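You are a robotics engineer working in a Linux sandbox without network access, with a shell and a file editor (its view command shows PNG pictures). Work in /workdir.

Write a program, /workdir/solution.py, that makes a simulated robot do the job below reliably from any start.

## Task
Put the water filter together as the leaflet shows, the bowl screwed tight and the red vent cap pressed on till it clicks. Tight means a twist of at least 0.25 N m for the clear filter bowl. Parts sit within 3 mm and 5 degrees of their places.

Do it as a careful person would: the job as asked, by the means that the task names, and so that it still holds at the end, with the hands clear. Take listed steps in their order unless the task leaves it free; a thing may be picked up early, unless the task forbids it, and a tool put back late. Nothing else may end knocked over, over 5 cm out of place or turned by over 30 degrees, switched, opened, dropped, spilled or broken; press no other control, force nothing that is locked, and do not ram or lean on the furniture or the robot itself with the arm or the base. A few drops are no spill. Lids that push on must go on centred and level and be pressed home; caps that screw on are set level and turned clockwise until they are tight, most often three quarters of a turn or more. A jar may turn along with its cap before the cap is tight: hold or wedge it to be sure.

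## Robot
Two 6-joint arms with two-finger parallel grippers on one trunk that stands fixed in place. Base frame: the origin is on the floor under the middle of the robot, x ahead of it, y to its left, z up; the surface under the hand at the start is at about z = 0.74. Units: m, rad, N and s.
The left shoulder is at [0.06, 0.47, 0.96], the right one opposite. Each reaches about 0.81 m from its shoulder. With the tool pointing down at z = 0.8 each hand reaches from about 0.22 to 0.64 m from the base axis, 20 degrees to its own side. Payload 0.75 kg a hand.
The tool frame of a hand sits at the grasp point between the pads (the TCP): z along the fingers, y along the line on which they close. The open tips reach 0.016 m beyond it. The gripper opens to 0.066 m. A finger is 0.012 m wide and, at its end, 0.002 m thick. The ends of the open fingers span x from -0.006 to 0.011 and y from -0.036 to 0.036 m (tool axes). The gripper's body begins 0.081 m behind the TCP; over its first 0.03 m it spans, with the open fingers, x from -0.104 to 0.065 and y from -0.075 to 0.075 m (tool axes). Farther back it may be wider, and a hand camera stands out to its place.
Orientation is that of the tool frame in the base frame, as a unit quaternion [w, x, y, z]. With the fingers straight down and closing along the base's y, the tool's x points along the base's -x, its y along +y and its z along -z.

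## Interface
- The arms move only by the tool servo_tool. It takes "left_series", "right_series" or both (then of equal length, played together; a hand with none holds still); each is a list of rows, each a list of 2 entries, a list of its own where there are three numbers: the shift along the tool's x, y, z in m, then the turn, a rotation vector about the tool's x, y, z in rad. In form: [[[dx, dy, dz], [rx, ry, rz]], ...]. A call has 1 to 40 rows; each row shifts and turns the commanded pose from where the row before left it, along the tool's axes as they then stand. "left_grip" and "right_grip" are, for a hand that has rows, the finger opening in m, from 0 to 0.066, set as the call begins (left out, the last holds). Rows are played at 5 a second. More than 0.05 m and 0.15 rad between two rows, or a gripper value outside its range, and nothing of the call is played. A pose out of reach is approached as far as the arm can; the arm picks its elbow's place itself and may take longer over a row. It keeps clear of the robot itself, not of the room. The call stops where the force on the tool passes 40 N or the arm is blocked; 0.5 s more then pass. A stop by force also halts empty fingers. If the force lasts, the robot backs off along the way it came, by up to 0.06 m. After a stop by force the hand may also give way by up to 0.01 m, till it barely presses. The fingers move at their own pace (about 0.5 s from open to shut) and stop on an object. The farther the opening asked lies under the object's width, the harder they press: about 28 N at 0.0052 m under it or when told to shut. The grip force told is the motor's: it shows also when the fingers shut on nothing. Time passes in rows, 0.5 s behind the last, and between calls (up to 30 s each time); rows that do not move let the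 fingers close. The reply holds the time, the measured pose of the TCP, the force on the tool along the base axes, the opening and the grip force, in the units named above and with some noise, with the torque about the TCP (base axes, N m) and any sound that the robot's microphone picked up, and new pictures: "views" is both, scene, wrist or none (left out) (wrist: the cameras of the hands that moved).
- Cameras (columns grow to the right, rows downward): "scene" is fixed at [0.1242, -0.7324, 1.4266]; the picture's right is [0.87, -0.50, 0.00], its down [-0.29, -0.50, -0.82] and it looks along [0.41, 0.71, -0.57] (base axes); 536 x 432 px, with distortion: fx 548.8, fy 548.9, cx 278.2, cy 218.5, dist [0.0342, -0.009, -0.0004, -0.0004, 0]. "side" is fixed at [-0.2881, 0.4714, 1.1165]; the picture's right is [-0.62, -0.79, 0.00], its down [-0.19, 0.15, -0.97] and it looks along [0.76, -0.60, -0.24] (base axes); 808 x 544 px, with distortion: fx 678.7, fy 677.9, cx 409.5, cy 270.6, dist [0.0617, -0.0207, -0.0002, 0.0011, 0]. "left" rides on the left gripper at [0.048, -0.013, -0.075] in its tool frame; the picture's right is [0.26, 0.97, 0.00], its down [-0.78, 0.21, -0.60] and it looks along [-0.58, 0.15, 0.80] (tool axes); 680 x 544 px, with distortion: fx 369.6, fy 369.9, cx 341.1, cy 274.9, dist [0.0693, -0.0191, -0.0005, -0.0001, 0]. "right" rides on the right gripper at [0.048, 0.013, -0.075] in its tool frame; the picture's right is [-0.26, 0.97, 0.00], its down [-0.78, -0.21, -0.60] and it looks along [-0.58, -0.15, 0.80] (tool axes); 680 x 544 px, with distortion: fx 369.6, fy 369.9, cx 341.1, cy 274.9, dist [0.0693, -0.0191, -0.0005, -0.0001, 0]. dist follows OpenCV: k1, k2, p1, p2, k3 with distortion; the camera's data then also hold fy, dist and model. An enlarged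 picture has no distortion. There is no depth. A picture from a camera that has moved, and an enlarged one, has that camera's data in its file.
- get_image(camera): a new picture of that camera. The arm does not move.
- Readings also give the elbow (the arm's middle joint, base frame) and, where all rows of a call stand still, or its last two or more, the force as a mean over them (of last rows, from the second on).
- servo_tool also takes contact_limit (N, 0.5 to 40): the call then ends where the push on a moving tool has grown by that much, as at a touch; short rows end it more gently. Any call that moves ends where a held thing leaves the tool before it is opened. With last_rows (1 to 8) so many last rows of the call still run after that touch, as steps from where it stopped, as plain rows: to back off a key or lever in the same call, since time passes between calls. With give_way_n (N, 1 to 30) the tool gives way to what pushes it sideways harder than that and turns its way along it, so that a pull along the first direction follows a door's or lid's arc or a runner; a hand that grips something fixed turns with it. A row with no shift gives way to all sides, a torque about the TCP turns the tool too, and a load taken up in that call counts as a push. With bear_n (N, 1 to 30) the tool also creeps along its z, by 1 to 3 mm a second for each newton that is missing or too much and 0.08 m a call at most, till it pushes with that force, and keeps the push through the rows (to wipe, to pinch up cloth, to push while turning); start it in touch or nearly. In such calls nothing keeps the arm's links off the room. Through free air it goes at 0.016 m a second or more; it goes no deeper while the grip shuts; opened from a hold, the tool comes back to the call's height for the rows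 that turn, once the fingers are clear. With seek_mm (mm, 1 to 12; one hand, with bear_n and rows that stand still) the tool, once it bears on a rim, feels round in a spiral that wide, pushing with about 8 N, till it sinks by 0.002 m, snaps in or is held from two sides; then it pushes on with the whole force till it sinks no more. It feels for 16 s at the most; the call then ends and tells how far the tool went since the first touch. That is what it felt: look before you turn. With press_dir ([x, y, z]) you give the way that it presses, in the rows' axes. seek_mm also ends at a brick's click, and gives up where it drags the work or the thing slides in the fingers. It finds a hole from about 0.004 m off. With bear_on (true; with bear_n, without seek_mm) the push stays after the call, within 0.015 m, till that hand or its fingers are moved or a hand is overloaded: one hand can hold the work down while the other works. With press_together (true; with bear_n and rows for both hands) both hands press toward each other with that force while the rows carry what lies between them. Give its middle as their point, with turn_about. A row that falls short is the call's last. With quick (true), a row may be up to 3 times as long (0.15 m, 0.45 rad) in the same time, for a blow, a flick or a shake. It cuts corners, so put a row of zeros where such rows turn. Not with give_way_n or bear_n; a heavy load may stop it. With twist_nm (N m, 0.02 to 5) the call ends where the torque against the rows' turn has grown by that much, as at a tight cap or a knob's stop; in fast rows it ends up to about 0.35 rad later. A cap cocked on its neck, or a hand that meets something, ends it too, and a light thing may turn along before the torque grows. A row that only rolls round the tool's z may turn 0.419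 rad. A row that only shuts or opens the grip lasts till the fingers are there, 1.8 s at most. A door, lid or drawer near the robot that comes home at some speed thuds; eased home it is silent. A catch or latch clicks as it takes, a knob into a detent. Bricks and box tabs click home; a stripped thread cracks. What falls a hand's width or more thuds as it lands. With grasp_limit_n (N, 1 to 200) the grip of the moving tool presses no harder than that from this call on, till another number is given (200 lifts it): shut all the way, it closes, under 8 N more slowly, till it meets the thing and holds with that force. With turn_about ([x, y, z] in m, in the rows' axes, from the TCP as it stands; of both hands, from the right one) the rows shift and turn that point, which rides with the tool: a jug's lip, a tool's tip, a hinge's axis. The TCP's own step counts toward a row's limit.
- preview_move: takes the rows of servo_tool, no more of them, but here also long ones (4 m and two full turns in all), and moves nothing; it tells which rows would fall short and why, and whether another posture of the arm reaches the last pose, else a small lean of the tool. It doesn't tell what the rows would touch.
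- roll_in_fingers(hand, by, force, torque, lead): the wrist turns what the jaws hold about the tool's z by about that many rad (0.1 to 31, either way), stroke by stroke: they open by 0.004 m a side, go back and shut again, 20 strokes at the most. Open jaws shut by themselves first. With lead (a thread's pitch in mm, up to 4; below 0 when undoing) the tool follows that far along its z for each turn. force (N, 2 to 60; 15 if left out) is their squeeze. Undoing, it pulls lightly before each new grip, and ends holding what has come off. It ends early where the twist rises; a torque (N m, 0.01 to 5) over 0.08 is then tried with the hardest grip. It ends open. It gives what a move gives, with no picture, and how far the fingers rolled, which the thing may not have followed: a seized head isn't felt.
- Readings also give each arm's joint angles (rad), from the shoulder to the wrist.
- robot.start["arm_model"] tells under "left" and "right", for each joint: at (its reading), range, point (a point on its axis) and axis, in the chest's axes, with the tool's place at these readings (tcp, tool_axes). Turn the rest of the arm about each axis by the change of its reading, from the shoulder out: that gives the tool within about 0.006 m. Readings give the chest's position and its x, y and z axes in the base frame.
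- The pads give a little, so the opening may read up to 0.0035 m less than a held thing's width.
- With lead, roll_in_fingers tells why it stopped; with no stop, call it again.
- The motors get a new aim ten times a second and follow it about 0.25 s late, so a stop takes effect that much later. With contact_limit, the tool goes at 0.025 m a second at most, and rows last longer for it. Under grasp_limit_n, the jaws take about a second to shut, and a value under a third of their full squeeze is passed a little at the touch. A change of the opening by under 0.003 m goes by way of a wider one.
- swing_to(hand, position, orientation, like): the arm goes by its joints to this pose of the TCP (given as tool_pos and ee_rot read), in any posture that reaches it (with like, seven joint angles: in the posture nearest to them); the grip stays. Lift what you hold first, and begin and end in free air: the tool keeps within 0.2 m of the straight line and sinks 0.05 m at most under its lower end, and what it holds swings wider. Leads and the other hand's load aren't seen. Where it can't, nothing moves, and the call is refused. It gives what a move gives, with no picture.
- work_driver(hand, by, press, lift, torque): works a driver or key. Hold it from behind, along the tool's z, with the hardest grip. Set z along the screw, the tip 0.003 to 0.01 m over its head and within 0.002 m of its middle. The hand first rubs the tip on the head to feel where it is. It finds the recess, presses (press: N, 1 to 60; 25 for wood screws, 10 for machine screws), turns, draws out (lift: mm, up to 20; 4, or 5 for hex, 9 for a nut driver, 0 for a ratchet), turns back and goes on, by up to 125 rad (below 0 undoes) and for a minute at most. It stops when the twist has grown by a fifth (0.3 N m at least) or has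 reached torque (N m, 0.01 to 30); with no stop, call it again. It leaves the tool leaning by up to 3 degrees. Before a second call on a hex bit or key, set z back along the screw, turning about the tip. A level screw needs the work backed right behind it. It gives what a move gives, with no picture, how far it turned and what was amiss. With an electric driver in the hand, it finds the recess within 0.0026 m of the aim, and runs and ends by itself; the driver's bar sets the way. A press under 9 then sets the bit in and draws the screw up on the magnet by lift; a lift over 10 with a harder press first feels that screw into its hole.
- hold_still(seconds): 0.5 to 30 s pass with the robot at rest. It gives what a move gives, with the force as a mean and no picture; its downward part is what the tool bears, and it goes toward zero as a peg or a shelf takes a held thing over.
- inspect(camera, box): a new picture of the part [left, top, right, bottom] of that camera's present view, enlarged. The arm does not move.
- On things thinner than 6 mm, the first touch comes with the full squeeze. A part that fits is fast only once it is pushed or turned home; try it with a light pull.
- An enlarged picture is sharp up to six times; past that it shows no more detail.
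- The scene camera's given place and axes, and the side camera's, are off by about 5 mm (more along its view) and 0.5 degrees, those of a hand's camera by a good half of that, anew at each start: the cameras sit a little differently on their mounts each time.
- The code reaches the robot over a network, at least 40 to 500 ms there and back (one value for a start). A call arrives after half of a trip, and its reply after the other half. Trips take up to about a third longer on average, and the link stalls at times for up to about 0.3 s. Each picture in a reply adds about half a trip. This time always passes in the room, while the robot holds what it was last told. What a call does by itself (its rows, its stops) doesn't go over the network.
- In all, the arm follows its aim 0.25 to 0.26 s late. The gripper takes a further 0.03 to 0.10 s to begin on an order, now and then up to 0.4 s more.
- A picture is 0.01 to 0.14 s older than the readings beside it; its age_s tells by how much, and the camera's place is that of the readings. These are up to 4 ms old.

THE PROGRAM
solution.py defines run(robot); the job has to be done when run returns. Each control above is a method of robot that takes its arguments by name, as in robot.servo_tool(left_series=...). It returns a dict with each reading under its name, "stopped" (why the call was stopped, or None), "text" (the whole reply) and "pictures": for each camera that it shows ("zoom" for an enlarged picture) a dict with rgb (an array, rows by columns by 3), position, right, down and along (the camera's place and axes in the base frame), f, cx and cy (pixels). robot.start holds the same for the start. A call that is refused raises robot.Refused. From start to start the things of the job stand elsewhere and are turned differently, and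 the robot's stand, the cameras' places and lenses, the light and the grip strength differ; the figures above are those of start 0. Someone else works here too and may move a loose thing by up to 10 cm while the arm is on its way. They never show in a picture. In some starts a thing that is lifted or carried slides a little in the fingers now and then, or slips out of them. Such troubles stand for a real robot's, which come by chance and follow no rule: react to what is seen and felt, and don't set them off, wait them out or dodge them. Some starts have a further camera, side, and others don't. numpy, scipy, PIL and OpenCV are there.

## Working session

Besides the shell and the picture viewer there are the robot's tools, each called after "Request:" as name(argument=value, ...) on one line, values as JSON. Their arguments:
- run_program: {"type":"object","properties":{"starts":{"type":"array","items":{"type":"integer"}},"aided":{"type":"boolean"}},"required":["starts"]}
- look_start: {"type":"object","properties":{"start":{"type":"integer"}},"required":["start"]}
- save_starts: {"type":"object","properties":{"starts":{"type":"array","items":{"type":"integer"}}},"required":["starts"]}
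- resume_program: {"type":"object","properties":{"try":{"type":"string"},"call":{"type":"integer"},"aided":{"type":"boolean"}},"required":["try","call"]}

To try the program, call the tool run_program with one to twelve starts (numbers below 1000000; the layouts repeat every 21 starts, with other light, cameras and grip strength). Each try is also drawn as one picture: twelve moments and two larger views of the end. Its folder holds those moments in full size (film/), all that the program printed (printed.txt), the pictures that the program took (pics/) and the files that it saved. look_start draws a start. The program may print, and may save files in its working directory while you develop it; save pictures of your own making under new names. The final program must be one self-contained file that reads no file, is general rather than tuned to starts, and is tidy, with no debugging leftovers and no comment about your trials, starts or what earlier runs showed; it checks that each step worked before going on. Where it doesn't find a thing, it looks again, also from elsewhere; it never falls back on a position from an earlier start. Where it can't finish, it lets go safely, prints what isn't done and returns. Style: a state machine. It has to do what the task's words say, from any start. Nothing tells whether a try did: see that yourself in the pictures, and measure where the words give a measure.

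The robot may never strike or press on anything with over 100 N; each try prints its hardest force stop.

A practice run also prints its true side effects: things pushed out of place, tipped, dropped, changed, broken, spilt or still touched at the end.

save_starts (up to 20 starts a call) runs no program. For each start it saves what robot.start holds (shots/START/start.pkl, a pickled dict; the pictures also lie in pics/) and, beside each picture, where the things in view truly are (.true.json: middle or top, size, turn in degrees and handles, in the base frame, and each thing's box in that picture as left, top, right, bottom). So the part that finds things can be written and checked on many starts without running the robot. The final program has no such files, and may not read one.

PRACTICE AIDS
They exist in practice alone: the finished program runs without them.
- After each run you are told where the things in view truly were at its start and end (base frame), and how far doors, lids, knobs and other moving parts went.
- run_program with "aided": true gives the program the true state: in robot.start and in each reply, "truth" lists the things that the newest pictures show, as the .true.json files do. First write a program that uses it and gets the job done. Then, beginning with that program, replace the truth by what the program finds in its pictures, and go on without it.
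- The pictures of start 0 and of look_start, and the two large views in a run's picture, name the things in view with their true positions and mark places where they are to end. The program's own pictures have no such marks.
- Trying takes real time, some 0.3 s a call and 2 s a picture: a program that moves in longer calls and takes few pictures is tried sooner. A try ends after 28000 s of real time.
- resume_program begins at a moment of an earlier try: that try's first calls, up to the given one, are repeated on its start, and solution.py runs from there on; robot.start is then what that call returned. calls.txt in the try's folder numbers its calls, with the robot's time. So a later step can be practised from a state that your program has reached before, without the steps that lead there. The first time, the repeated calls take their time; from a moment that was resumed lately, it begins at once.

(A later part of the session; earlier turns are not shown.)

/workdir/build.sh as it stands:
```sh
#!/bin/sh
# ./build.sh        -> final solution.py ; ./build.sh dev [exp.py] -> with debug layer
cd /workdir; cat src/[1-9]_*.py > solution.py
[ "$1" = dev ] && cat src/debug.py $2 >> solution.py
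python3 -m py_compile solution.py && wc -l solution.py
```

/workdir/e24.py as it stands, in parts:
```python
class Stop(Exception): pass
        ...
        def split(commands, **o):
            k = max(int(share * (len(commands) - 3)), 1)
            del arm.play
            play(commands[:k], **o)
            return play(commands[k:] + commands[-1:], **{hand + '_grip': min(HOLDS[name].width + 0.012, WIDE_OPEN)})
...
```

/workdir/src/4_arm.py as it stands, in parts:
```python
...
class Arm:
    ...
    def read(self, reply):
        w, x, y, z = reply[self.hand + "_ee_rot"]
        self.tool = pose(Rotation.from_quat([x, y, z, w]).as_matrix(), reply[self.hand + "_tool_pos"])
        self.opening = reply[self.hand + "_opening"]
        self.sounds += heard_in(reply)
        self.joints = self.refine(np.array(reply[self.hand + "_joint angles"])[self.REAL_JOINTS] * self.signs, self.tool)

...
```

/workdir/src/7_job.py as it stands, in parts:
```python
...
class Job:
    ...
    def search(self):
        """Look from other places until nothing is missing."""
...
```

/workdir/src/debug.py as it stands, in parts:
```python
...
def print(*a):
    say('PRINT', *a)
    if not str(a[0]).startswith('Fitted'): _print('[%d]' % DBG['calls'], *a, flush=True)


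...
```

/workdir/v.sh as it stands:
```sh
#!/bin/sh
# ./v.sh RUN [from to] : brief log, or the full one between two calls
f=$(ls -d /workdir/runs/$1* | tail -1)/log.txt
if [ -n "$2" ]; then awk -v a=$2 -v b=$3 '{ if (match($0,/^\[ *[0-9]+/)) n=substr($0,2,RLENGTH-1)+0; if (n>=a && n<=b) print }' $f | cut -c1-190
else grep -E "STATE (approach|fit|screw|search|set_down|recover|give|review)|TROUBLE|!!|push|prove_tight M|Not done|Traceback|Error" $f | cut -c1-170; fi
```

```bash
cd /workdir; ./v.sh 06 5 100 | grep -v "obs \|missing\|>> [rygb]" | cut -c1-190
```

```text
[  6  10.1]   >> cap est [636.7 319.1 748.5] tilt 0.0 foot-head [ 68. 266.  -0.] | true(6) [639. 316. 748.] tilt 0 yaw 33.0
[  6  10.1] STATE approach cap left cost 15.0 cant 0 lean 44 side 1 az -9 -9 spot (array([0.759, 0.359, 0.74 ]), 0)
[  7  33.2]    mv right to [ 330. -330. 1000.] err [ 1.1  0.9 -0.6] deg [-0.2 -0.1 -0.2] b [0. 0. 0.] F [8 3 3] M [-0.15  0.26  0.12] op 65.9/0
[  7  33.2]    travel right q [ 0.34 -0.34  2.16  0.25  1.03 -0.77] op 65.9 cpu 0.0
[  8  37.3]    mv left to [632. 320. 807.] err [-0.7  1.4 -0.9] deg [-0.3  0.3  0.1] b [0. 0. 0.] F [-4  2  2] M [-0.08 -0.03 -0.04] op 29.2/0
[  8  37.3]    travel left q [-0.27  0.68  1.65  1.02  0.06 -1.17] op 29.2 cpu 0.1
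[ 10  43.1]    mv left to [631. 320. 792.] err [ 2.1 -0.   2.4] deg [-0.1 -0.3 -0.1] b [0. 0. 0.] F [ 2  0 -1] M [-0.15  0.02 -0.04] op 29.2/0
[ 11  47.6]    mv left to [630. 320. 791.] err [ 0.8 -1.   0.4] deg [ 0.   0.1 -0.1] b [-1.   0.  -1.2] F [ 0 -1  0] M [0.19 0.02 0.14] op 29.2/0
[ 13  57.1]    mv left to [630. 320. 761.] err [ 1.5 -1.   0.6] deg [-0.3 -0.2 -0. ] b [-0.9  0.5 -0.8] F [ 2 -1 -2] M [ 0.1  -0.2   0.22] op 29.2/0
[ 13  57.1]   >> cap est [635.6 318.6 748.5] tilt 0.0 foot-head [ 66.7 266.    0. ] | true(13) [639. 316. 748.] tilt 0 yaw 33.0
[ 13  57.1] STATE lift cap left 
[ 15  61.5]    mv left to [632. 318. 792.] err [-1.3  0.6 -2. ] deg [-0.1  0.2 -0.1] b [-1.2  0.8 -0.7] F [ 0  1 -1] M [-0.07  0.03 -0.12] op 16.9/33
[ 16  62.4]   >> cap est [633.4 317.8 775.3] tilt 0.6 foot-head [ 64.6 265.1  26.8] | true(16) [636. 315. 776.] tilt 0 yaw 33.0
[ 16  62.4] STATE set_down cap left 
[ 17  66.2]    mv left to [756. 360. 793.] err [-0.4  1.7  1.7] deg [-0.   0.1  0.4] b [0. 0. 0.] F [-11   2   1] M [-0.06 -0.03  0.04] op 16.9/33
[ 17  66.2]    travel left q [-0.14  1.04  0.94 -0.07  0.37  0.01] op 16.9 cpu 0.1
[ 18  67.2]   >> cap est [758.9 360.6 780.4] tilt 0.3 foot-head [190.  308.   31.9] | true(18) [763. 356. 783.] tilt 1 yaw 33.0
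[ 19  70.3]    mv left to [756. 360. 771.] err [ 0.5 -2.3 -0.2] deg [ 0.2  0.1 -0.3] b [0. 0. 0.] F [15 -2 -3] M [ 0.08  0.33 -0.03] op 16.9/33
[ 20  73.1]    mv left to [756. 361. 771.] err [-0.   0.9  1.5] deg [-0.1 -0.  -0.1] b [-0.2  1.1  0.1] F [-3  0  0] M [-0.05  0.1   0.  ] op 16.9/33
[ 21  75.7]    mv left to [756. 360. 770.] err [-0.   0.1 -1. ] deg [-0.1  0.1  0. ] b [-0.1  0.1 -0.7] F [17 -3 -4] M [ 0.04  0.3  -0.01] op 16.9/32
[ 22  77.6]    mv left to [756. 360. 761.] err [-0.4  0.2 -0.3] deg [ 0.1 -0.1  0.1] b [-0.   0.   0.1] F [ 4 -1 -1] M [ 0.04  0.22 -0.02] op 16.9/33
[ 25  82.8]    mv left to [715. 367. 804.] err [ 0.6  0.7 -1. ] deg [-0.1  0.2 -0. ] b [-0.   0.   0.1] F [ 6  1 -3] M [-0.08  0.08  0.02] op 28.8/0
[ 27  88.4]    mv left to [ 330.  330. 1000.] err [-1.4 -0.7 -0.8] deg [ 0.  -0.1 -0.2] b [0. 0. 0.] F [ 0 -1 -1] M [-0.09 -0.06  0.04] op 28.8/0
[ 27  88.4]    travel left q [-0.36 -0.37  2.18 -0.25  1.    0.57] op 28.8 cpu 0.1
[ 28  89.8] STATE survey cap left 
[ 32  92.2]   >> cap est [758.9 358.5 748.5] tilt 0.0 foot-head [191.5 305.6  -0. ] | true(32) [763. 355. 748.] tilt 0 yaw 33.0
[ 32  92.2] STATE approach cap left cost 15.0 cant 0 lean 54 side 1 az -9 -9 spot (array([0.797, 0.353, 0.74 ]), 0)
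[ 33  99.6]    mv left to [746. 360. 810.] err [ 1.5  0.3 -0.2] deg [ 0.1  0.3 -0. ] b [0. 0. 0.] F [10  0 -2] M [-0.06  0.1   0.04] op 28.8/0
[ 33  99.6]    travel left q [-0.15  0.94  1.18 -0.05  0.06 -0.  ] op 28.8 cpu 0.1
[ 35 103.3]    mv left to [746. 359. 795.] err [ 0.3 -1.6 -0. ] deg [-0.  -0.1 -0.1] b [0. 0. 0.] F [ 3  0 -2] M [ 0.04  0.07 -0.03] op 28.8/0
[ 37 108.5]    mv left to [746. 359. 765.] err [-0.7  0.1 -2. ] deg [ 0.   0.4 -0.1] b [-0.1  0.8  0. ] F [-10   1   1] M [-0.11 -0.27  0.06] op 28.8/0
[ 37 108.5]   >> cap est [758.9 356.5 748.5] tilt 0.0 foot-head [191.6 303.6  -0. ] | true(37) [763. 355. 748.] tilt 0 yaw 33.0
[ 37 108.5] STATE draw_in cap left 
[ 39 112.7]    mv left to [784. 355. 767.] err [-0.7  1.5  0.6] deg [0.  0.2 0.2] b [0.3 0.3 1. ] F [-13   2   1] M [ 0.03 -0.29  0.  ] op 15.1/33
[ 42 119.3]    mv left to [736. 364. 803.] err [ 1.   6.8 -2.3] deg [1.3 0.1 1.5] b [0.3 0.3 1. ] F [-1  1 -1] M [-0.09 -0.18 -0.12] op 29.2/0
[ 43 124.0]    mv left to [ 330.  330. 1000.] err [ 1.3 -0.4 -0.7] deg [ 0.2  0.1 -0.5] b [0. 0. 0.] F [2 0 1] M [ 0.    0.2  -0.05] op 29.2/0
[ 43 124.0]    travel left q [-0.36 -0.36  2.17 -0.25  1.    0.58] op 29.2 cpu 0.1
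[ 44 125.3] STATE survey cap left 
[ 48 127.7]   >> cap est [797.6 351.2 748.5] tilt 0.0 foot-head [230.4 298.2  -0. ] | true(48) [801. 348. 748.] tilt 0 yaw 34.0
[ 48 127.7] STATE survey None None 
[ 52 132.8]   >> cap est [797.6 351.2 748.5] tilt 0.0 foot-head [230.4 298.2  -0. ] | true(52) [801. 348. 748.] tilt 0 yaw 34.0
[ 52 132.8] STATE choose None None 
[ 52 132.8] cpu 10.3
[ 52 132.8] STATE approach cap left cost 15.0 cant 0 lean 53 side 1 az -9 -9 spot (array([0.728, 0.362, 0.74 ]), 0)
[ 53 149.8]    mv left to [788. 353. 808.] err [2.  0.1 1.4] deg [-0.1  0.2 -0.3] b [0. 0. 0.] F [ 3  0 -1] M [0.01 0.26 0.  ] op 29.2/0
[ 53 149.8]    travel left q [-0.14  1.12  0.81 -0.09  0.27  0.03] op 29.2 cpu 0.1
[ 55 153.6]    mv left to [786. 352. 793.] err [ 1.7  1.5 -0.8] deg [ 0.1  0.3 -0. ] b [0. 0. 0.] F [ 3  0 -2] M [-0.08  0.12  0.03] op 29.2/0
[ 56 156.3]    mv left to [785. 352. 794.] err [ 2.8 -1.1  2.3] deg [ 0.  -0.2 -0.5] b [-0.9 -0.7  0.4] F [12 -2 -2] M [ 0.08 -0.05 -0.03] op 29.2/0
[ 57 158.9]    mv left to [784. 353. 792.] err [ 2.2  0.2 -2.5] deg [ 0.   0.2 -0.2] b [-1.8  0.2 -0.9] F [10 -1 -2] M [ 0.04  0.27 -0.05] op 29.2/0
[ 59 163.2]    mv left to [784. 353. 764.] err [ 2.6 -1.6  0.4] deg [ 0.1  0.  -0.5] b [-2.  -0.   0.8] F [ 8 -2  0] M [ 0.02  0.1  -0.02] op 29.2/0
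[ 59 163.2]   >> cap est [796.1 351.  748.5] tilt 0.0 foot-head [229.1 298.   -0. ] | true(59) [801. 348. 748.] tilt 0 yaw 34.0
[ 59 163.2] STATE draw_in cap left 
[ 61 168.7]    mv left to [718. 364. 765.] err [ 0.5  0.1 -0. ] deg [-0.1 -0.1 -0.4] b [-2.3  0.8  0.2] F [ 4 -1  0] M [-0.05 -0.2  -0.09] op 16.2/34
[ 64 173.8]    mv left to [671. 372. 801.] err [ 0.8  0.2 -2.9] deg [-0.1  0.3 -0.3] b [-2.3  0.8  0.2] F [ 2  1 -2] M [ 0.06 -0.04 -0.09] op 29.2/0
[ 64 173.8] STATE survey cap left 
[ 68 176.2]   >> cap est [729.4 361.2 748.5] tilt 0.0 foot-head [162.5 308.1  -0. ] | true(68) [733. 357. 748.] tilt 0 yaw 34.0
[ 68 176.2] STATE choose None None 
[ 68 176.2] cpu 2.6
[ 68 176.2] STATE approach cap left cost 0.2 cant 0 lean 35 side 1 az -9 -39 spot False
[ 69 183.2]    mv left to [692. 367. 811.] err [ 1.2  0.4 -1.6] deg [ 0.2  0.2 -0.3] b [0. 0. 0.] F [ 6 -1  0] M [ 0.12  0.27 -0.02] op 29.2/0
[ 69 183.2]    travel left q [-0.15  0.83  1.23 -0.07  0.45  0.02] op 29.2 cpu 0.0
[ 71 187.4]    mv left to [708. 364. 787.] err [ 0.5  0.4 -1.1] deg [ 0.3  0.4 -0.2] b [0. 0. 0.] F [-3  0 -1] M [-0.03  0.16  0.05] op 29.2/0
[ 73 191.3]    mv left to [724. 361. 763.] err [ 1.1 -0.4 -2.9] deg [-0.1  0.2 -0.1] b [-0.2 -0.2  0.5] F [14 -2 -2] M [ 0.09  0.26 -0.06] op 29.2/0
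[ 74 194.2]    mv left to [724. 362. 764.] err [-0.9  0.1 -2.9] deg [ 0.1  0.6 -0.3] b [-0.6  0.1  1.7] F [-11   2  -1] M [-0.01 -0.29  0.01] op 29.2/0
[ 75 197.2]    mv left to [725. 362. 765.] err [ 1.3 -0.3 -1.5] deg [ 0.1  0.1 -0.1] b [0.1 0.  2.3] F [-4  1 -1] M [-0.11 -0.26  0.07] op 29.2/0
[ 75 197.2]   >> cap est [727.4 361.  748.5] tilt 0.0 foot-head [160.7 307.6  -0. ] | true(75) [733. 357. 748.] tilt 0 yaw 34.0
[ 75 197.2] STATE lift cap left 
[ 77 200.5]    mv left to [726. 361. 793.] err [ 1.  -0.2 -1.3] deg [-0.   0.1 -0. ] b [-0.6  0.1  1.9] F [-1  0 -1] M [-0.08  0.07  0.05] op 16.9/33
[ 78 201.4]   >> cap est [728.5 360.  776.9] tilt 0.4 foot-head [161.7 306.6  28.3] | true(78) [734. 356. 778.] tilt 0 yaw 33.0
[ 78 201.4] PRINT lifted
[ 78 201.4] STATE put_back cap left 
[ 78 201.4] STATE set_down cap left 
[ 79 204.5]    mv left to [726. 361. 774.] err [ 0.2 -0.5 -1.7] deg [ 0.2  0.2 -0.3] b [-0.6  0.1  1.9] F [-8  1 -2] M [-0.02 -0.14  0.02] op 16.9/33
[ 80 206.4]    mv left to [727. 361. 764.] err [ 0.6  0.5 -0.3] deg [ 0.1  0.  -0.4] b [-0.4  0.3  1.8] F [5 0 0] M [-0.01  0.27  0.  ] op 16.9/33
[ 83 211.4]    mv left to [694. 367. 815.] err [ 0.7  0.1 -3.5] deg [-0.   0.1 -0.2] b [-0.4  0.3  1.8] F [ 4  0 -3] M [-0.02  0.01  0.03] op 28.8/0
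```

```bash
cd /workdir && mkdir -p bak/067 && cp -r src bak/067/ && ./build.sh dev
```

```text
2552 solution.py
```

Request:
run_program(starts=[7000,7001,7002,7003,7004,7005,7006,7007,7008,7009,7010,7011], aided=true)

```text
start 7000: the program ran to its end; ended at 697 s after 255 calls; force stops 0; side effects: none; picture: runs/068_start7000/film.png
truly, at the start (base frame, m): black seal ring middle [0.45, 0.196, 0.744], turned -108.0 degrees; yellow softener cartridge middle [0.365, -0.127, 0.764], turned -146.0 degrees; green carbon cartridge middle [0.526, 0.313, 0.756], turned -63.0 degrees; clear filter bowl middle [0.435, -0.005, 0.799], turned 127.0 degrees; red vent cap middle [0.487, 0.076, 0.748], turned 128.0 degrees
truly, at the end (base frame, m): black seal ring middle [0.52, -0.05, 0.774], turned -165.0 degrees; yellow softener cartridge middle [0.52, -0.049, 0.817], turned -115.0 degrees; green carbon cartridge middle [0.52, -0.051, 0.857], turned -116.0 degrees; clear filter bowl middle [0.52, -0.05, 0.838], turned 113.0 degrees; red vent cap middle [0.52, -0.05, 0.896], turned 140.0 degrees
[255] The filter is put together.

start 7001: the program ran to its end; ended at 581 s after 246 calls; force stops 0; side effects: none; picture: runs/068_start7001/film.png
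truly, at the start (base frame, m): black seal ring middle [0.425, 0.198, 0.744], turned 140.0 degrees; yellow softener cartridge middle [0.447, -0.06, 0.764], turned -61.0 degrees; green carbon cartridge middle [0.362, -0.015, 0.756], turned 44.0 degrees; clear filter bowl middle [0.341, -0.217, 0.799], turned -121.0 degrees; red vent cap middle [0.555, 0.153, 0.748], turned 141.0 degrees
truly, at the end (base frame, m): black seal ring middle [0.52, 0.0, 0.774], turned 110.0 degrees; yellow softener cartridge middle [0.52, 0.0, 0.817], turned -40.0 degrees; green carbon cartridge middle [0.521, 0.0, 0.857], turned 57.0 degrees; clear filter bowl middle [0.52, 0.0, 0.838], turned -105.0 degrees; red vent cap middle [0.52, 0.0, 0.896], turned 143.0 degrees
[246] The filter is put together.

start 7002: the program ran to its end; ended at 687 s after 280 calls; force stops 0; side effects: none; picture: runs/068_start7002/film.png
truly, at the start (base frame, m): black seal ring middle [0.466, 0.27, 0.744], turned 147.0 degrees; yellow softener cartridge middle [0.463, -0.109, 0.764], turned -14.0 degrees; green carbon cartridge middle [0.489, 0.137, 0.756], turned -143.0 degrees; clear filter bowl middle [0.557, -0.158, 0.799], turned 166.0 degrees; red vent cap middle [0.639, 0.316, 0.748], turned 33.0 degrees
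truly, at the end (base frame, m): black seal ring middle [0.57, 0.051, 0.774], turned 156.0 degrees; yellow softener cartridge middle [0.57, 0.05, 0.817], turned 2.0 degrees; green carbon cartridge middle [0.571, 0.05, 0.857], turned -171.0 degrees; clear filter bowl middle [0.57, 0.05, 0.838], turned -173.0 degrees; red vent cap middle [0.57, 0.05, 0.896], turned -6.0 degrees
[9] Setback: the black seal ring is not where it was.
[280] The filter is put together.

start 7003: the program ran to its end; ended at 661 s after 267 calls; force stops 0; side effects: none; picture: runs/068_start7003/film.png
truly, at the start (base frame, m): black seal ring middle [0.593, -0.135, 0.744], turned -144.0 degrees; yellow softener cartridge middle [0.553, 0.186, 0.764], turned 119.0 degrees; green carbon cartridge middle [0.421, 0.171, 0.756], turned -65.0 degrees; clear filter bowl middle [0.449, 0.039, 0.799], turned -170.0 degrees; red vent cap middle [0.485, 0.162, 0.748], turned 124.0 degrees
truly, at the end (base frame, m): black seal ring middle [0.52, 0.0, 0.774], turned -146.0 degrees; yellow softener cartridge middle [0.52, 0.0, 0.817], turned 121.0 degrees; green carbon cartridge middle [0.52, 0.0, 0.857], turned -71.0 degrees; clear filter bowl middle [0.52, 0.0, 0.838], turned 168.0 degrees; red vent cap middle [0.52, 0.0, 0.896], turned 91.0 degrees
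[267] The filter is put together.

start 7004: the program ran to its end; ended at 687 s after 269 calls; force stops 0; side effects: none; picture: runs/068_start7004/film.png
truly, at the start (base frame, m): black seal ring middle [0.432, 0.184, 0.744], turned -42.0 degrees; yellow softener cartridge middle [0.324, -0.122, 0.764], turned -82.0 degrees; green carbon cartridge middle [0.467, -0.082, 0.756], turned 147.0 degrees; clear filter bowl middle [0.377, -0.019, 0.799], turned -121.0 degrees; red vent cap middle [0.523, 0.257, 0.748], turned 164.0 degrees; leaflet middle [0.686, -0.049, 0.873], turned -97.0 degrees
truly, at the end (base frame, m): black seal ring middle [0.52, 0.05, 0.774], turned -69.0 degrees; yellow softener cartridge middle [0.52, 0.049, 0.817], turned -89.0 degrees; green carbon cartridge middle [0.521, 0.05, 0.857], turned 129.0 degrees; clear filter bowl middle [0.52, 0.05, 0.838], turned -131.0 degrees; red vent cap middle [0.52, 0.05, 0.896], turned 123.0 degrees
[11] Setback: the black seal ring is not where it was.
[269] The filter is put together.

start 7005: the program ran to its end; ended at 610 s after 265 calls; force stops 0; side effects: none; picture: runs/068_start7005/film.png
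truly, at the start (base frame, m): black seal ring middle [0.33, 0.097, 0.744], turned 31.0 degrees; yellow softener cartridge middle [0.38, -0.209, 0.764], turned 37.0 degrees; green carbon cartridge middle [0.582, 0.198, 0.756], turned -140.0 degrees; clear filter bowl middle [0.517, -0.172, 0.799], turned 58.0 degrees; red vent cap middle [0.418, -0.014, 0.748], turned 61.0 degrees
truly, at the end (base frame, m): black seal ring middle [0.521, 0.05, 0.774], turned 22.0 degrees; yellow softener cartridge middle [0.52, 0.051, 0.817], turned 46.0 degrees; green carbon cartridge middle [0.521, 0.05, 0.857], turned -155.0 degrees; clear filter bowl middle [0.52, 0.05, 0.838], turned 88.0 degrees; red vent cap middle [0.52, 0.05, 0.896], turned 72.0 degrees
[265] The filter is put together.

start 7006: the program ran to its end; ended at 733 s after 302 calls; force stops 0; side effects: none; picture: runs/068_start7006/film.png
truly, at the start (base frame, m): black seal ring middle [0.422, 0.238, 0.744], turned 117.0 degrees; yellow softener cartridge middle [0.451, 0.022, 0.764], turned 160.0 degrees; green carbon cartridge middle [0.55, 0.324, 0.756], turned -21.0 degrees; clear filter bowl middle [0.583, -0.17, 0.799], turned -67.0 degrees; red vent cap middle [0.614, 0.096, 0.748], turned -173.0 degrees
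truly, at the end (base frame, m): black seal ring middle [0.52, 0.151, 0.774], turned 88.0 degrees; yellow softener cartridge middle [0.52, 0.15, 0.817], turned 174.0 degrees; green carbon cartridge middle [0.52, 0.15, 0.857], turned -61.0 degrees; clear filter bowl middle [0.52, 0.15, 0.838], turned -14.0 degrees; red vent cap middle [0.52, 0.15, 0.896], turned 149.0 degrees
[302] The filter is put together.

start 7007: the program ran to its end; ended at 607 s after 266 calls; force stops 0; side effects: none; picture: runs/068_start7007/film.png
truly, at the start (base frame, m): black seal ring middle [0.358, -0.038, 0.744], turned 62.0 degrees; yellow softener cartridge middle [0.469, 0.087, 0.764], turned 117.0 degrees; green carbon cartridge middle [0.681, 0.184, 0.756], turned 126.0 degrees; clear filter bowl middle [0.401, -0.265, 0.799], turned 39.0 degrees; red vent cap middle [0.47, 0.287, 0.748], turned -17.0 degrees; leaflet middle [0.671, -0.114, 0.873], turned -97.0 degrees
truly, at the end (base frame, m): black seal ring middle [0.52, -0.05, 0.774], turned 97.0 degrees; yellow softener cartridge middle [0.521, -0.05, 0.817], turned 106.0 degrees; green carbon cartridge middle [0.52, -0.049, 0.857], turned 87.0 degrees; clear filter bowl middle [0.52, -0.05, 0.838], turned 66.0 degrees; red vent cap middle [0.52, -0.05, 0.896], turned -39.0 degrees; leaflet middle [0.671, -0.114, 0.873], turned -97.0 degrees
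[266] The filter is put together.

start 7008: the program ran to its end; ended at 662 s after 270 calls; force stops 0; side effects: none; picture: runs/068_start7008/film.png
truly, at the start (base frame, m): black seal ring middle [0.573, -0.16, 0.744], turned -58.0 degrees; yellow softener cartridge middle [0.409, -0.289, 0.764], turned 6.0 degrees; green carbon cartridge middle [0.441, 0.009, 0.756], turned -85.0 degrees; clear filter bowl middle [0.472, -0.191, 0.799], turned 100.0 degrees; red vent cap middle [0.493, 0.228, 0.748], turned -134.0 degrees
truly, at the end (base frame, m): black seal ring middle [0.52, -0.05, 0.774], turned -151.0 degrees; yellow softener cartridge middle [0.521, -0.049, 0.817], turned 52.0 degrees; green carbon cartridge middle [0.52, -0.051, 0.857], turned -118.0 degrees; clear filter bowl middle [0.52, -0.05, 0.838], turned 77.0 degrees; red vent cap middle [0.52, -0.05, 0.896], turned -154.0 degrees
[79] Setback: the green carbon cartridge is not where it was.
[270] The filter is put together.

start 7009: the program ran to its end; ended at 745 s after 303 calls; force stops 0; side effects: none; picture: runs/068_start7009/film.png
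truly, at the start (base frame, m): black seal ring middle [0.461, 0.327, 0.744], turned -18.0 degrees; yellow softener cartridge middle [0.427, -0.107, 0.764], turned 137.0 degrees; green carbon cartridge middle [0.468, 0.158, 0.756], turned 179.0 degrees; clear filter bowl middle [0.432, 0.074, 0.799], turned -21.0 degrees; red vent cap middle [0.496, 0.227, 0.748], turned -68.0 degrees
truly, at the end (base frame, m): black seal ring middle [0.52, 0.051, 0.774], turned -91.0 degrees; yellow softener cartridge middle [0.521, 0.051, 0.817], turned 164.0 degrees; green carbon cartridge middle [0.521, 0.05, 0.857], turned -148.0 degrees; clear filter bowl middle [0.52, 0.05, 0.838], turned -7.0 degrees; red vent cap middle [0.52, 0.05, 0.896], turned -87.0 degrees
[94] Setback: the green carbon cartridge has slid in the fingers.
[155] Setback: the clear filter bowl has slid in the fingers.
[303] The filter is put together.

start 7010: the program ran to its end; ended at 938 s after 336 calls; force stops 0; side effects: none; picture: runs/068_start7010/film.png
truly, at the start (base frame, m): black seal ring middle [0.488, -0.241, 0.744], turned 62.0 degrees; yellow softener cartridge middle [0.488, -0.122, 0.764], turned -47.0 degrees; green carbon cartridge middle [0.535, 0.265, 0.756], turned -67.0 degrees; clear filter bowl middle [0.592, -0.366, 0.799], turned 95.0 degrees; red vent cap middle [0.476, 0.079, 0.748], turned 71.0 degrees; leaflet middle [0.734, -0.066, 0.873], turned -111.0 degrees
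truly, at the end (base frame, m): black seal ring middle [0.52, -0.05, 0.774], turned 18.0 degrees; yellow softener cartridge middle [0.521, -0.05, 0.817], turned 26.0 degrees; green carbon cartridge middle [0.52, -0.05, 0.857], turned -71.0 degrees; clear filter bowl middle [0.52, -0.05, 0.838], turned 105.0 degrees; red vent cap middle [0.52, -0.05, 0.896], turned 54.0 degrees
[9] Setback: the black seal ring is not where it was.
[28] Setback: the black seal ring has slipped out of the fingers.
[109] Setback: the yellow softener cartridge has slid in the fingers.
[336] The filter is put together.

start 7011: the program ran to its end; ended at 733 s after 255 calls; force stops 0; side effects: none; picture: runs/068_start7011/film.png
truly, at the start (base frame, m): black seal ring middle [0.41, 0.043, 0.744], turned 43.0 degrees; yellow softener cartridge middle [0.323, -0.183, 0.764], turned -107.0 degrees; green carbon cartridge middle [0.514, -0.129, 0.756], turned 73.0 degrees; clear filter bowl middle [0.393, -0.372, 0.799], turned -53.0 degrees; red vent cap middle [0.481, -0.33, 0.748], turned 115.0 degrees
truly, at the end (base frame, m): black seal ring middle [0.474, -0.262, 0.774], turned 21.0 degrees; yellow softener cartridge middle [0.474, -0.261, 0.817], turned -159.0 degrees; green carbon cartridge middle [0.474, -0.261, 0.857], turned 55.0 degrees; clear filter bowl middle [0.474, -0.262, 0.838], turned -51.0 degrees; red vent cap middle [0.474, -0.262, 0.896], turned 17.0 degrees
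[255] The filter is put together.
```

```bash
cd /workdir; python3 - <<'E'
import glob,re
for f in sorted(glob.glob('runs/068*/log.txt')):
    L=open(f).read().split('\n'); st=None; out=[]; n=0; tw=[]
    for l in L:
        m=re.search(r'STATE (\w+) (\w+)',l)
        if m:
            if st and st[0].startswith('fit_'): out.append('%s:%d'%(st[1],n))
            st=m.groups(); n=0
            if st[0] in('press_home','review','examine_fallen','search','draw_in'): out.append(st[0])
        if '>>' in l: n+=1
        if st and st[0]=='tighten' and 'twist' in l: tw.append((re.search(r'turned (\S+)',l).group(1),re.search(r'twist (\S+)',l).group(1)))
    print(f[5:18],' '.join(out),'| tighten',len(tw),tw[-1][0],[t[1] for t in tw[-4:]],[l[l.index('!!'):][:60] for l in L if '!!' in l and 'snap' not in l][:3])
E
```

```text
068_start7000 ring:3 yellow:1 green:1 bowl:3 cap:2 | tighten 5 1084.0 ['0.05', '0.14', '0.33', '0.59'] []
068_start7001 ring:2 yellow:1 green:1 bowl:3 cap:1 | tighten 3 1075.4 ['0.24', '0.45', '0.61'] ["!! servo_tool ['stopped in row 8 (left hand): the torque gre"]
068_start7002 ring:3 yellow:1 green:1 bowl:3 cap:2 | tighten 6 1088.2 ['0.07', '0.23', '0.34', '0.52'] []
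068_start7003 ring:3 yellow:1 green:1 bowl:3 cap:2 | tighten 2 1063.8 ['0.36', '0.61'] ["!! servo_tool ['stopped in row 5 (right hand): the torque gr"]
068_start7004 ring:3 yellow:1 green:1 bowl:3 cap:1 | tighten 6 1086.7 ['0.09', '0.26', '0.49', '0.74'] []
068_start7005 ring:8 yellow:2 green:1 bowl:3 cap:2 | tighten 5 1084.2 ['0.04', '0.23', '0.37', '0.52'] []
068_start7006 ring:7 yellow:1 green:1 bowl:3 cap:1 | tighten 5 1084.7 ['0.31', '0.28', '0.36', '0.43'] []
068_start7007 ring:2 yellow:1 green:1 bowl:3 cap:6 | tighten 4 1080.8 ['0.06', '0.20', '0.38', '0.55'] []
068_start7008 ring:4 yellow:1 green:1 bowl:3 cap:4 | tighten 3 1076.1 ['0.14', '0.32', '0.57'] []
068_start7009 ring:2 yellow:1 green:2 bowl:3 cap:1 | tighten 5 1085.5 ['0.02', '0.19', '0.40', '0.40'] []
068_start7010 review examine_fallen ring:6 yellow:1 green:1 bowl:3 cap:4 | tighten 9 1100.3 ['0.06', '0.17', '0.39', '0.58'] ["!! servo_tool ['stopped in row 1 (right hand): the held thin"]
068_start7011 ring:3 yellow:1 green:1 bowl:3 cap:1 | tighten 7 1091.9 ['0.42', '0.27', '0.33', '0.49'] []
```

```bash
cd /workdir && ./build.sh && grep -c "DEV LAYER" solution.py; cp solution.py bak/067/solution.py; awk 'length>130' solution.py | wc -l; tail -5 solution.py
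```

```text
2344 solution.py
0
0
        print("Not done: %s." % (", ".join(SHAPES[name].title for name in self.to_do) or "taking the hands away"))


def run(robot):
    Job(robot).run()
```

Request:
run_program(starts=[500031,500032,500033,500034,500035,500036,500037,500038,500039,500040,500041])

```text
start 500031: the program ran to its end; ended at 44 s after 10 calls; force stops 0; side effects: none; picture: runs/069_start500031/film.png
truly, at the start (base frame, m): black seal ring middle [0.51, 0.029, 0.744], turned -79.0 degrees; yellow softener cartridge middle [0.313, -0.025, 0.764], turned 174.0 degrees; green carbon cartridge middle [0.345, 0.261, 0.756], turned -19.0 degrees; clear filter bowl middle [0.502, -0.361, 0.799], turned -62.0 degrees; red vent cap middle [0.317, 0.095, 0.748], turned -83.0 degrees
truly, at the end (base frame, m): black seal ring middle [0.51, 0.029, 0.744], turned -79.0 degrees; yellow softener cartridge middle [0.313, -0.025, 0.764], turned 174.0 degrees; green carbon cartridge middle [0.345, 0.261, 0.756], turned -19.0 degrees; clear filter bowl middle [0.502, -0.361, 0.799], turned -62.0 degrees; red vent cap middle [0.317, 0.095, 0.748], turned -83.0 degrees
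The seal ring lies round a pipe that is fixed at both ends, and cannot be taken off it.
Not done: black seal ring, yellow softener cartridge, green carbon cartridge, clear filter bowl, red vent cap.

start 500032: the program ran to its end; ended at 557 s after 258 calls; force stops 0; side effects: none; picture: runs/069_start500032/film.png
truly, at the start (base frame, m): black seal ring middle [0.425, -0.067, 0.744], turned 76.0 degrees; yellow softener cartridge middle [0.362, -0.223, 0.764], turned 169.0 degrees; green carbon cartridge middle [0.48, 0.313, 0.756], turned 60.0 degrees; clear filter bowl middle [0.584, -0.244, 0.799], turned -175.0 degrees; red vent cap middle [0.516, 0.242, 0.748], turned 163.0 degrees
truly, at the end (base frame, m): black seal ring middle [0.52, -0.05, 0.774], turned 80.0 degrees; yellow softener cartridge middle [0.521, -0.05, 0.817], turned -157.0 degrees; green carbon cartridge middle [0.52, -0.051, 0.857], turned 31.0 degrees; clear filter bowl middle [0.52, -0.05, 0.838], turned -155.0 degrees; red vent cap middle [0.52, -0.05, 0.896], turned 142.0 degrees
Fitted: black seal ring.
Fitted: yellow softener cartridge.
Fitted: green carbon cartridge.
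Fitted: clear filter bowl.
Fitted: red vent cap.
The filter is put together.

start 500033: the program ran to its end; ended at 40 s after 10 calls; force stops 0; side effects: none; picture: runs/069_start500033/film.png
truly, at the start (base frame, m): black seal ring middle [0.526, 0.053, 0.744], turned 8.0 degrees; yellow softener cartridge middle [0.463, -0.242, 0.764], turned -161.0 degrees; green carbon cartridge middle [0.436, 0.084, 0.756], turned 95.0 degrees; clear filter bowl middle [0.43, -0.038, 0.799], turned -157.0 degrees; red vent cap middle [0.375, 0.084, 0.748], turned -101.0 degrees
truly, at the end (base frame, m): black seal ring middle [0.526, 0.053, 0.744], turned 8.0 degrees; yellow softener cartridge middle [0.463, -0.242, 0.764], turned -161.0 degrees; green carbon cartridge middle [0.436, 0.084, 0.756], turned 95.0 degrees; clear filter bowl middle [0.43, -0.038, 0.799], turned -157.0 degrees; red vent cap middle [0.375, 0.084, 0.748], turned -101.0 degrees
The seal ring lies round a pipe that is fixed at both ends, and cannot be taken off it.
Not done: black seal ring, yellow softener cartridge, green carbon cartridge, clear filter bowl, red vent cap.

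start 500034: the program ran to its end; ended at 608 s after 261 calls; force stops 0; side effects: none; picture: runs/069_start500034/film.png
truly, at the start (base frame, m): black seal ring middle [0.495, -0.262, 0.744], turned -175.0 degrees; yellow softener cartridge middle [0.342, 0.0, 0.764], turned 80.0 degrees; green carbon cartridge middle [0.459, 0.038, 0.756], turned -147.0 degrees; clear filter bowl middle [0.558, -0.144, 0.799], turned 142.0 degrees; red vent cap middle [0.565, 0.143, 0.748], turned 162.0 degrees
truly, at the end (base frame, m): black seal ring middle [0.52, -0.05, 0.774], turned -170.0 degrees; yellow softener cartridge middle [0.52, -0.049, 0.817], turned 41.0 degrees; green carbon cartridge middle [0.52, -0.049, 0.857], turned -172.0 degrees; clear filter bowl middle [0.52, -0.05, 0.838], turned 135.0 degrees; red vent cap middle [0.52, -0.05, 0.896], turned 177.0 degrees
Fitted: black seal ring.
Fitted: yellow softener cartridge.
Fitted: green carbon cartridge.
Fitted: clear filter bowl.
Fitted: red vent cap.
The filter is put together.

start 500035: the program ran to its end; ended at 612 s after 273 calls; force stops 0; side effects: none; picture: runs/069_start500035/film.png
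truly, at the start (base frame, m): black seal ring middle [0.496, -0.176, 0.744], turned 107.0 degrees; yellow softener cartridge middle [0.396, 0.061, 0.764], turned 160.0 degrees; green carbon cartridge middle [0.373, 0.256, 0.756], turned 98.0 degrees; clear filter bowl middle [0.48, -0.282, 0.799], turned -53.0 degrees; red vent cap middle [0.451, 0.329, 0.748], turned 8.0 degrees
truly, at the end (base frame, m): black seal ring middle [0.57, 0.001, 0.774], turned 118.0 degrees; yellow softener cartridge middle [0.569, 0.0, 0.817], turned 169.0 degrees; green carbon cartridge middle [0.571, -0.001, 0.857], turned 97.0 degrees; clear filter bowl middle [0.57, 0.0, 0.838], turned -28.0 degrees; red vent cap middle [0.57, 0.0, 0.896], turned -14.0 degrees
Fitted: black seal ring.
Fitted: yellow softener cartridge.
Setback: the green carbon cartridge is not where it was.
Fitted: green carbon cartridge.
Fitted: clear filter bowl.
Fitted: red vent cap.
The filter is put together.

start 500036: the program ran to its end; ended at 619 s after 241 calls; force stops 0; side effects: none; picture: runs/069_start500036/film.png
truly, at the start (base frame, m): black seal ring middle [0.409, 0.059, 0.744], turned -46.0 degrees; yellow softener cartridge middle [0.425, -0.219, 0.764], turned -5.0 degrees; green carbon cartridge middle [0.624, 0.151, 0.756], turned 133.0 degrees; clear filter bowl middle [0.505, -0.314, 0.799], turned 102.0 degrees; red vent cap middle [0.464, 0.242, 0.748], turned -8.0 degrees
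truly, at the end (base frame, m): black seal ring middle [0.52, -0.05, 0.774], turned -61.0 degrees; yellow softener cartridge middle [0.52, -0.049, 0.817], turned 31.0 degrees; green carbon cartridge middle [0.521, -0.051, 0.857], turned 138.0 degrees; clear filter bowl middle [0.52, -0.05, 0.838], turned 96.0 degrees; red vent cap middle [0.52, -0.05, 0.896], turned -28.0 degrees
Fitted: black seal ring.
Fitted: yellow softener cartridge.
Fitted: green carbon cartridge.
Fitted: clear filter bowl.
Fitted: red vent cap.
The filter is put together.

start 500037: the program ran to its end; ended at 636 s after 268 calls; force stops 0; side effects: none; picture: runs/069_start500037/film.png
truly, at the start (base frame, m): black seal ring middle [0.471, 0.038, 0.744], turned 12.0 degrees; yellow softener cartridge middle [0.483, -0.198, 0.764], turned -36.0 degrees; green carbon cartridge middle [0.61, -0.226, 0.756], turned -45.0 degrees; clear filter bowl middle [0.553, -0.32, 0.799], turned -118.0 degrees; red vent cap middle [0.51, 0.248, 0.748], turned 70.0 degrees
truly, at the end (base frame, m): black seal ring middle [0.57, -0.1, 0.774], turned 0.0 degrees; yellow softener cartridge middle [0.57, -0.099, 0.817], turned -56.0 degrees; green carbon cartridge middle [0.571, -0.099, 0.857], turned 35.0 degrees; clear filter bowl middle [0.57, -0.1, 0.838], turned -83.0 degrees; red vent cap middle [0.57, -0.1, 0.896], turned 24.0 degrees
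Fitted: black seal ring.
Fitted: yellow softener cartridge.
Fitted: green carbon cartridge.
Fitted: clear filter bowl.
Fitted: red vent cap.
The filter is put together.

start 500038: the program ran to its end; ended at 585 s after 253 calls; force stops 0; side effects: none; picture: runs/069_start500038/film.png
truly, at the start (base frame, m): black seal ring middle [0.45, 0.196, 0.744], turned -108.0 degrees; yellow softener cartridge middle [0.365, -0.127, 0.764], turned -146.0 degrees; green carbon cartridge middle [0.526, 0.314, 0.756], turned -63.0 degrees; clear filter bowl middle [0.435, -0.005, 0.799], turned 127.0 degrees; red vent cap middle [0.487, 0.076, 0.748], turned 128.0 degrees
truly, at the end (base frame, m): black seal ring middle [0.52, -0.05, 0.774], turned -157.0 degrees; yellow softener cartridge middle [0.521, -0.05, 0.817], turned -114.0 degrees; green carbon cartridge middle [0.52, -0.05, 0.857], turned -119.0 degrees; clear filter bowl middle [0.52, -0.05, 0.838], turned 118.0 degrees; red vent cap middle [0.52, -0.05, 0.896], turned 135.0 degrees
Fitted: black seal ring.
Fitted: yellow softener cartridge.
Fitted: green carbon cartridge.
Fitted: clear filter bowl.
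Fitted: red vent cap.
The filter is put together.

start 500039: the program ran to its end; ended at 681 s after 287 calls; force stops 0; side effects: none; picture: runs/069_start500039/film.png
truly, at the start (base frame, m): black seal ring middle [0.425, 0.198, 0.744], turned 140.0 degrees; yellow softener cartridge middle [0.447, -0.06, 0.764], turned -61.0 degrees; green carbon cartridge middle [0.362, -0.015, 0.756], turned 44.0 degrees; clear filter bowl middle [0.341, -0.217, 0.799], turned -121.0 degrees; red vent cap middle [0.555, 0.153, 0.748], turned 141.0 degrees
truly, at the end (base frame, m): black seal ring middle [0.52, 0.0, 0.774], turned 108.0 degrees; yellow softener cartridge middle [0.52, 0.0, 0.817], turned -33.0 degrees; green carbon cartridge middle [0.521, 0.0, 0.857], turned 58.0 degrees; clear filter bowl middle [0.52, 0.0, 0.838], turned -148.0 degrees; red vent cap middle [0.52, 0.0, 0.896], turned 114.0 degrees
Fitted: black seal ring.
Fitted: yellow softener cartridge.
Fitted: green carbon cartridge.
Fitted: clear filter bowl.
Fitted: red vent cap.
The filter is put together.

start 500040: the program ran to its end; ended at 738 s after 319 calls; force stops 0; side effects: none; picture: runs/069_start500040/film.png
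truly, at the start (base frame, m): black seal ring middle [0.466, 0.27, 0.744], turned 147.0 degrees; yellow softener cartridge middle [0.463, -0.109, 0.764], turned -14.0 degrees; green carbon cartridge middle [0.489, 0.137, 0.756], turned -143.0 degrees; clear filter bowl middle [0.557, -0.158, 0.799], turned 166.0 degrees; red vent cap middle [0.639, 0.316, 0.748], turned 33.0 degrees
truly, at the end (base frame, m): black seal ring middle [0.57, 0.05, 0.774], turned 114.0 degrees; yellow softener cartridge middle [0.57, 0.05, 0.817], turned 40.0 degrees; green carbon cartridge middle [0.57, 0.05, 0.857], turned -136.0 degrees; clear filter bowl middle [0.57, 0.05, 0.838], turned -170.0 degrees; red vent cap middle [0.57, 0.05, 0.896], turned 15.0 degrees
Fitted: black seal ring.
Setback: the left hand was stopped in row 8 (left hand): the held thing left the tool; the commanded pose is now the measured one.
Fitted: yellow softener cartridge.
Fitted: green carbon cartridge.
Fitted: clear filter bowl.
Fitted: red vent cap.
The filter is put together.

start 500041: the program ran to its end; ended at 884 s after 328 calls; force stops 0; side effects: none; picture: runs/069_start500041/film.png
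truly, at the start (base frame, m): black seal ring middle [0.593, -0.135, 0.744], turned -144.0 degrees; yellow softener cartridge middle [0.553, 0.186, 0.764], turned 119.0 degrees; green carbon cartridge middle [0.421, 0.171, 0.756], turned -65.0 degrees; clear filter bowl middle [0.449, 0.039, 0.799], turned -170.0 degrees; red vent cap middle [0.485, 0.162, 0.748], turned 124.0 degrees
truly, at the end (base frame, m): black seal ring middle [0.52, 0.0, 0.774], turned -146.0 degrees; yellow softener cartridge middle [0.519, 0.0, 0.817], turned -59.0 degrees; green carbon cartridge middle [0.521, 0.0, 0.857], turned -41.0 degrees; clear filter bowl middle [0.52, 0.0, 0.838], turned 164.0 degrees; red vent cap middle [0.52, 0.0, 0.896], turned 138.0 degrees
Fitted: black seal ring.
Setback: the right hand was stopped in row 8 (right hand): the held thing left the tool; the commanded pose is now the measured one.
Fitted: yellow softener cartridge.
Fitted: green carbon cartridge.
Fitted: clear filter bowl.
Fitted: red vent cap.
The filter is put together.
```

```bash
cd /workdir && diff solution.py bak/067/solution.py && echo same && wc -l solution.py && ls runs | tail -3
```

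```text
same
2344 solution.py
069_start500039
069_start500040
069_start500041
```

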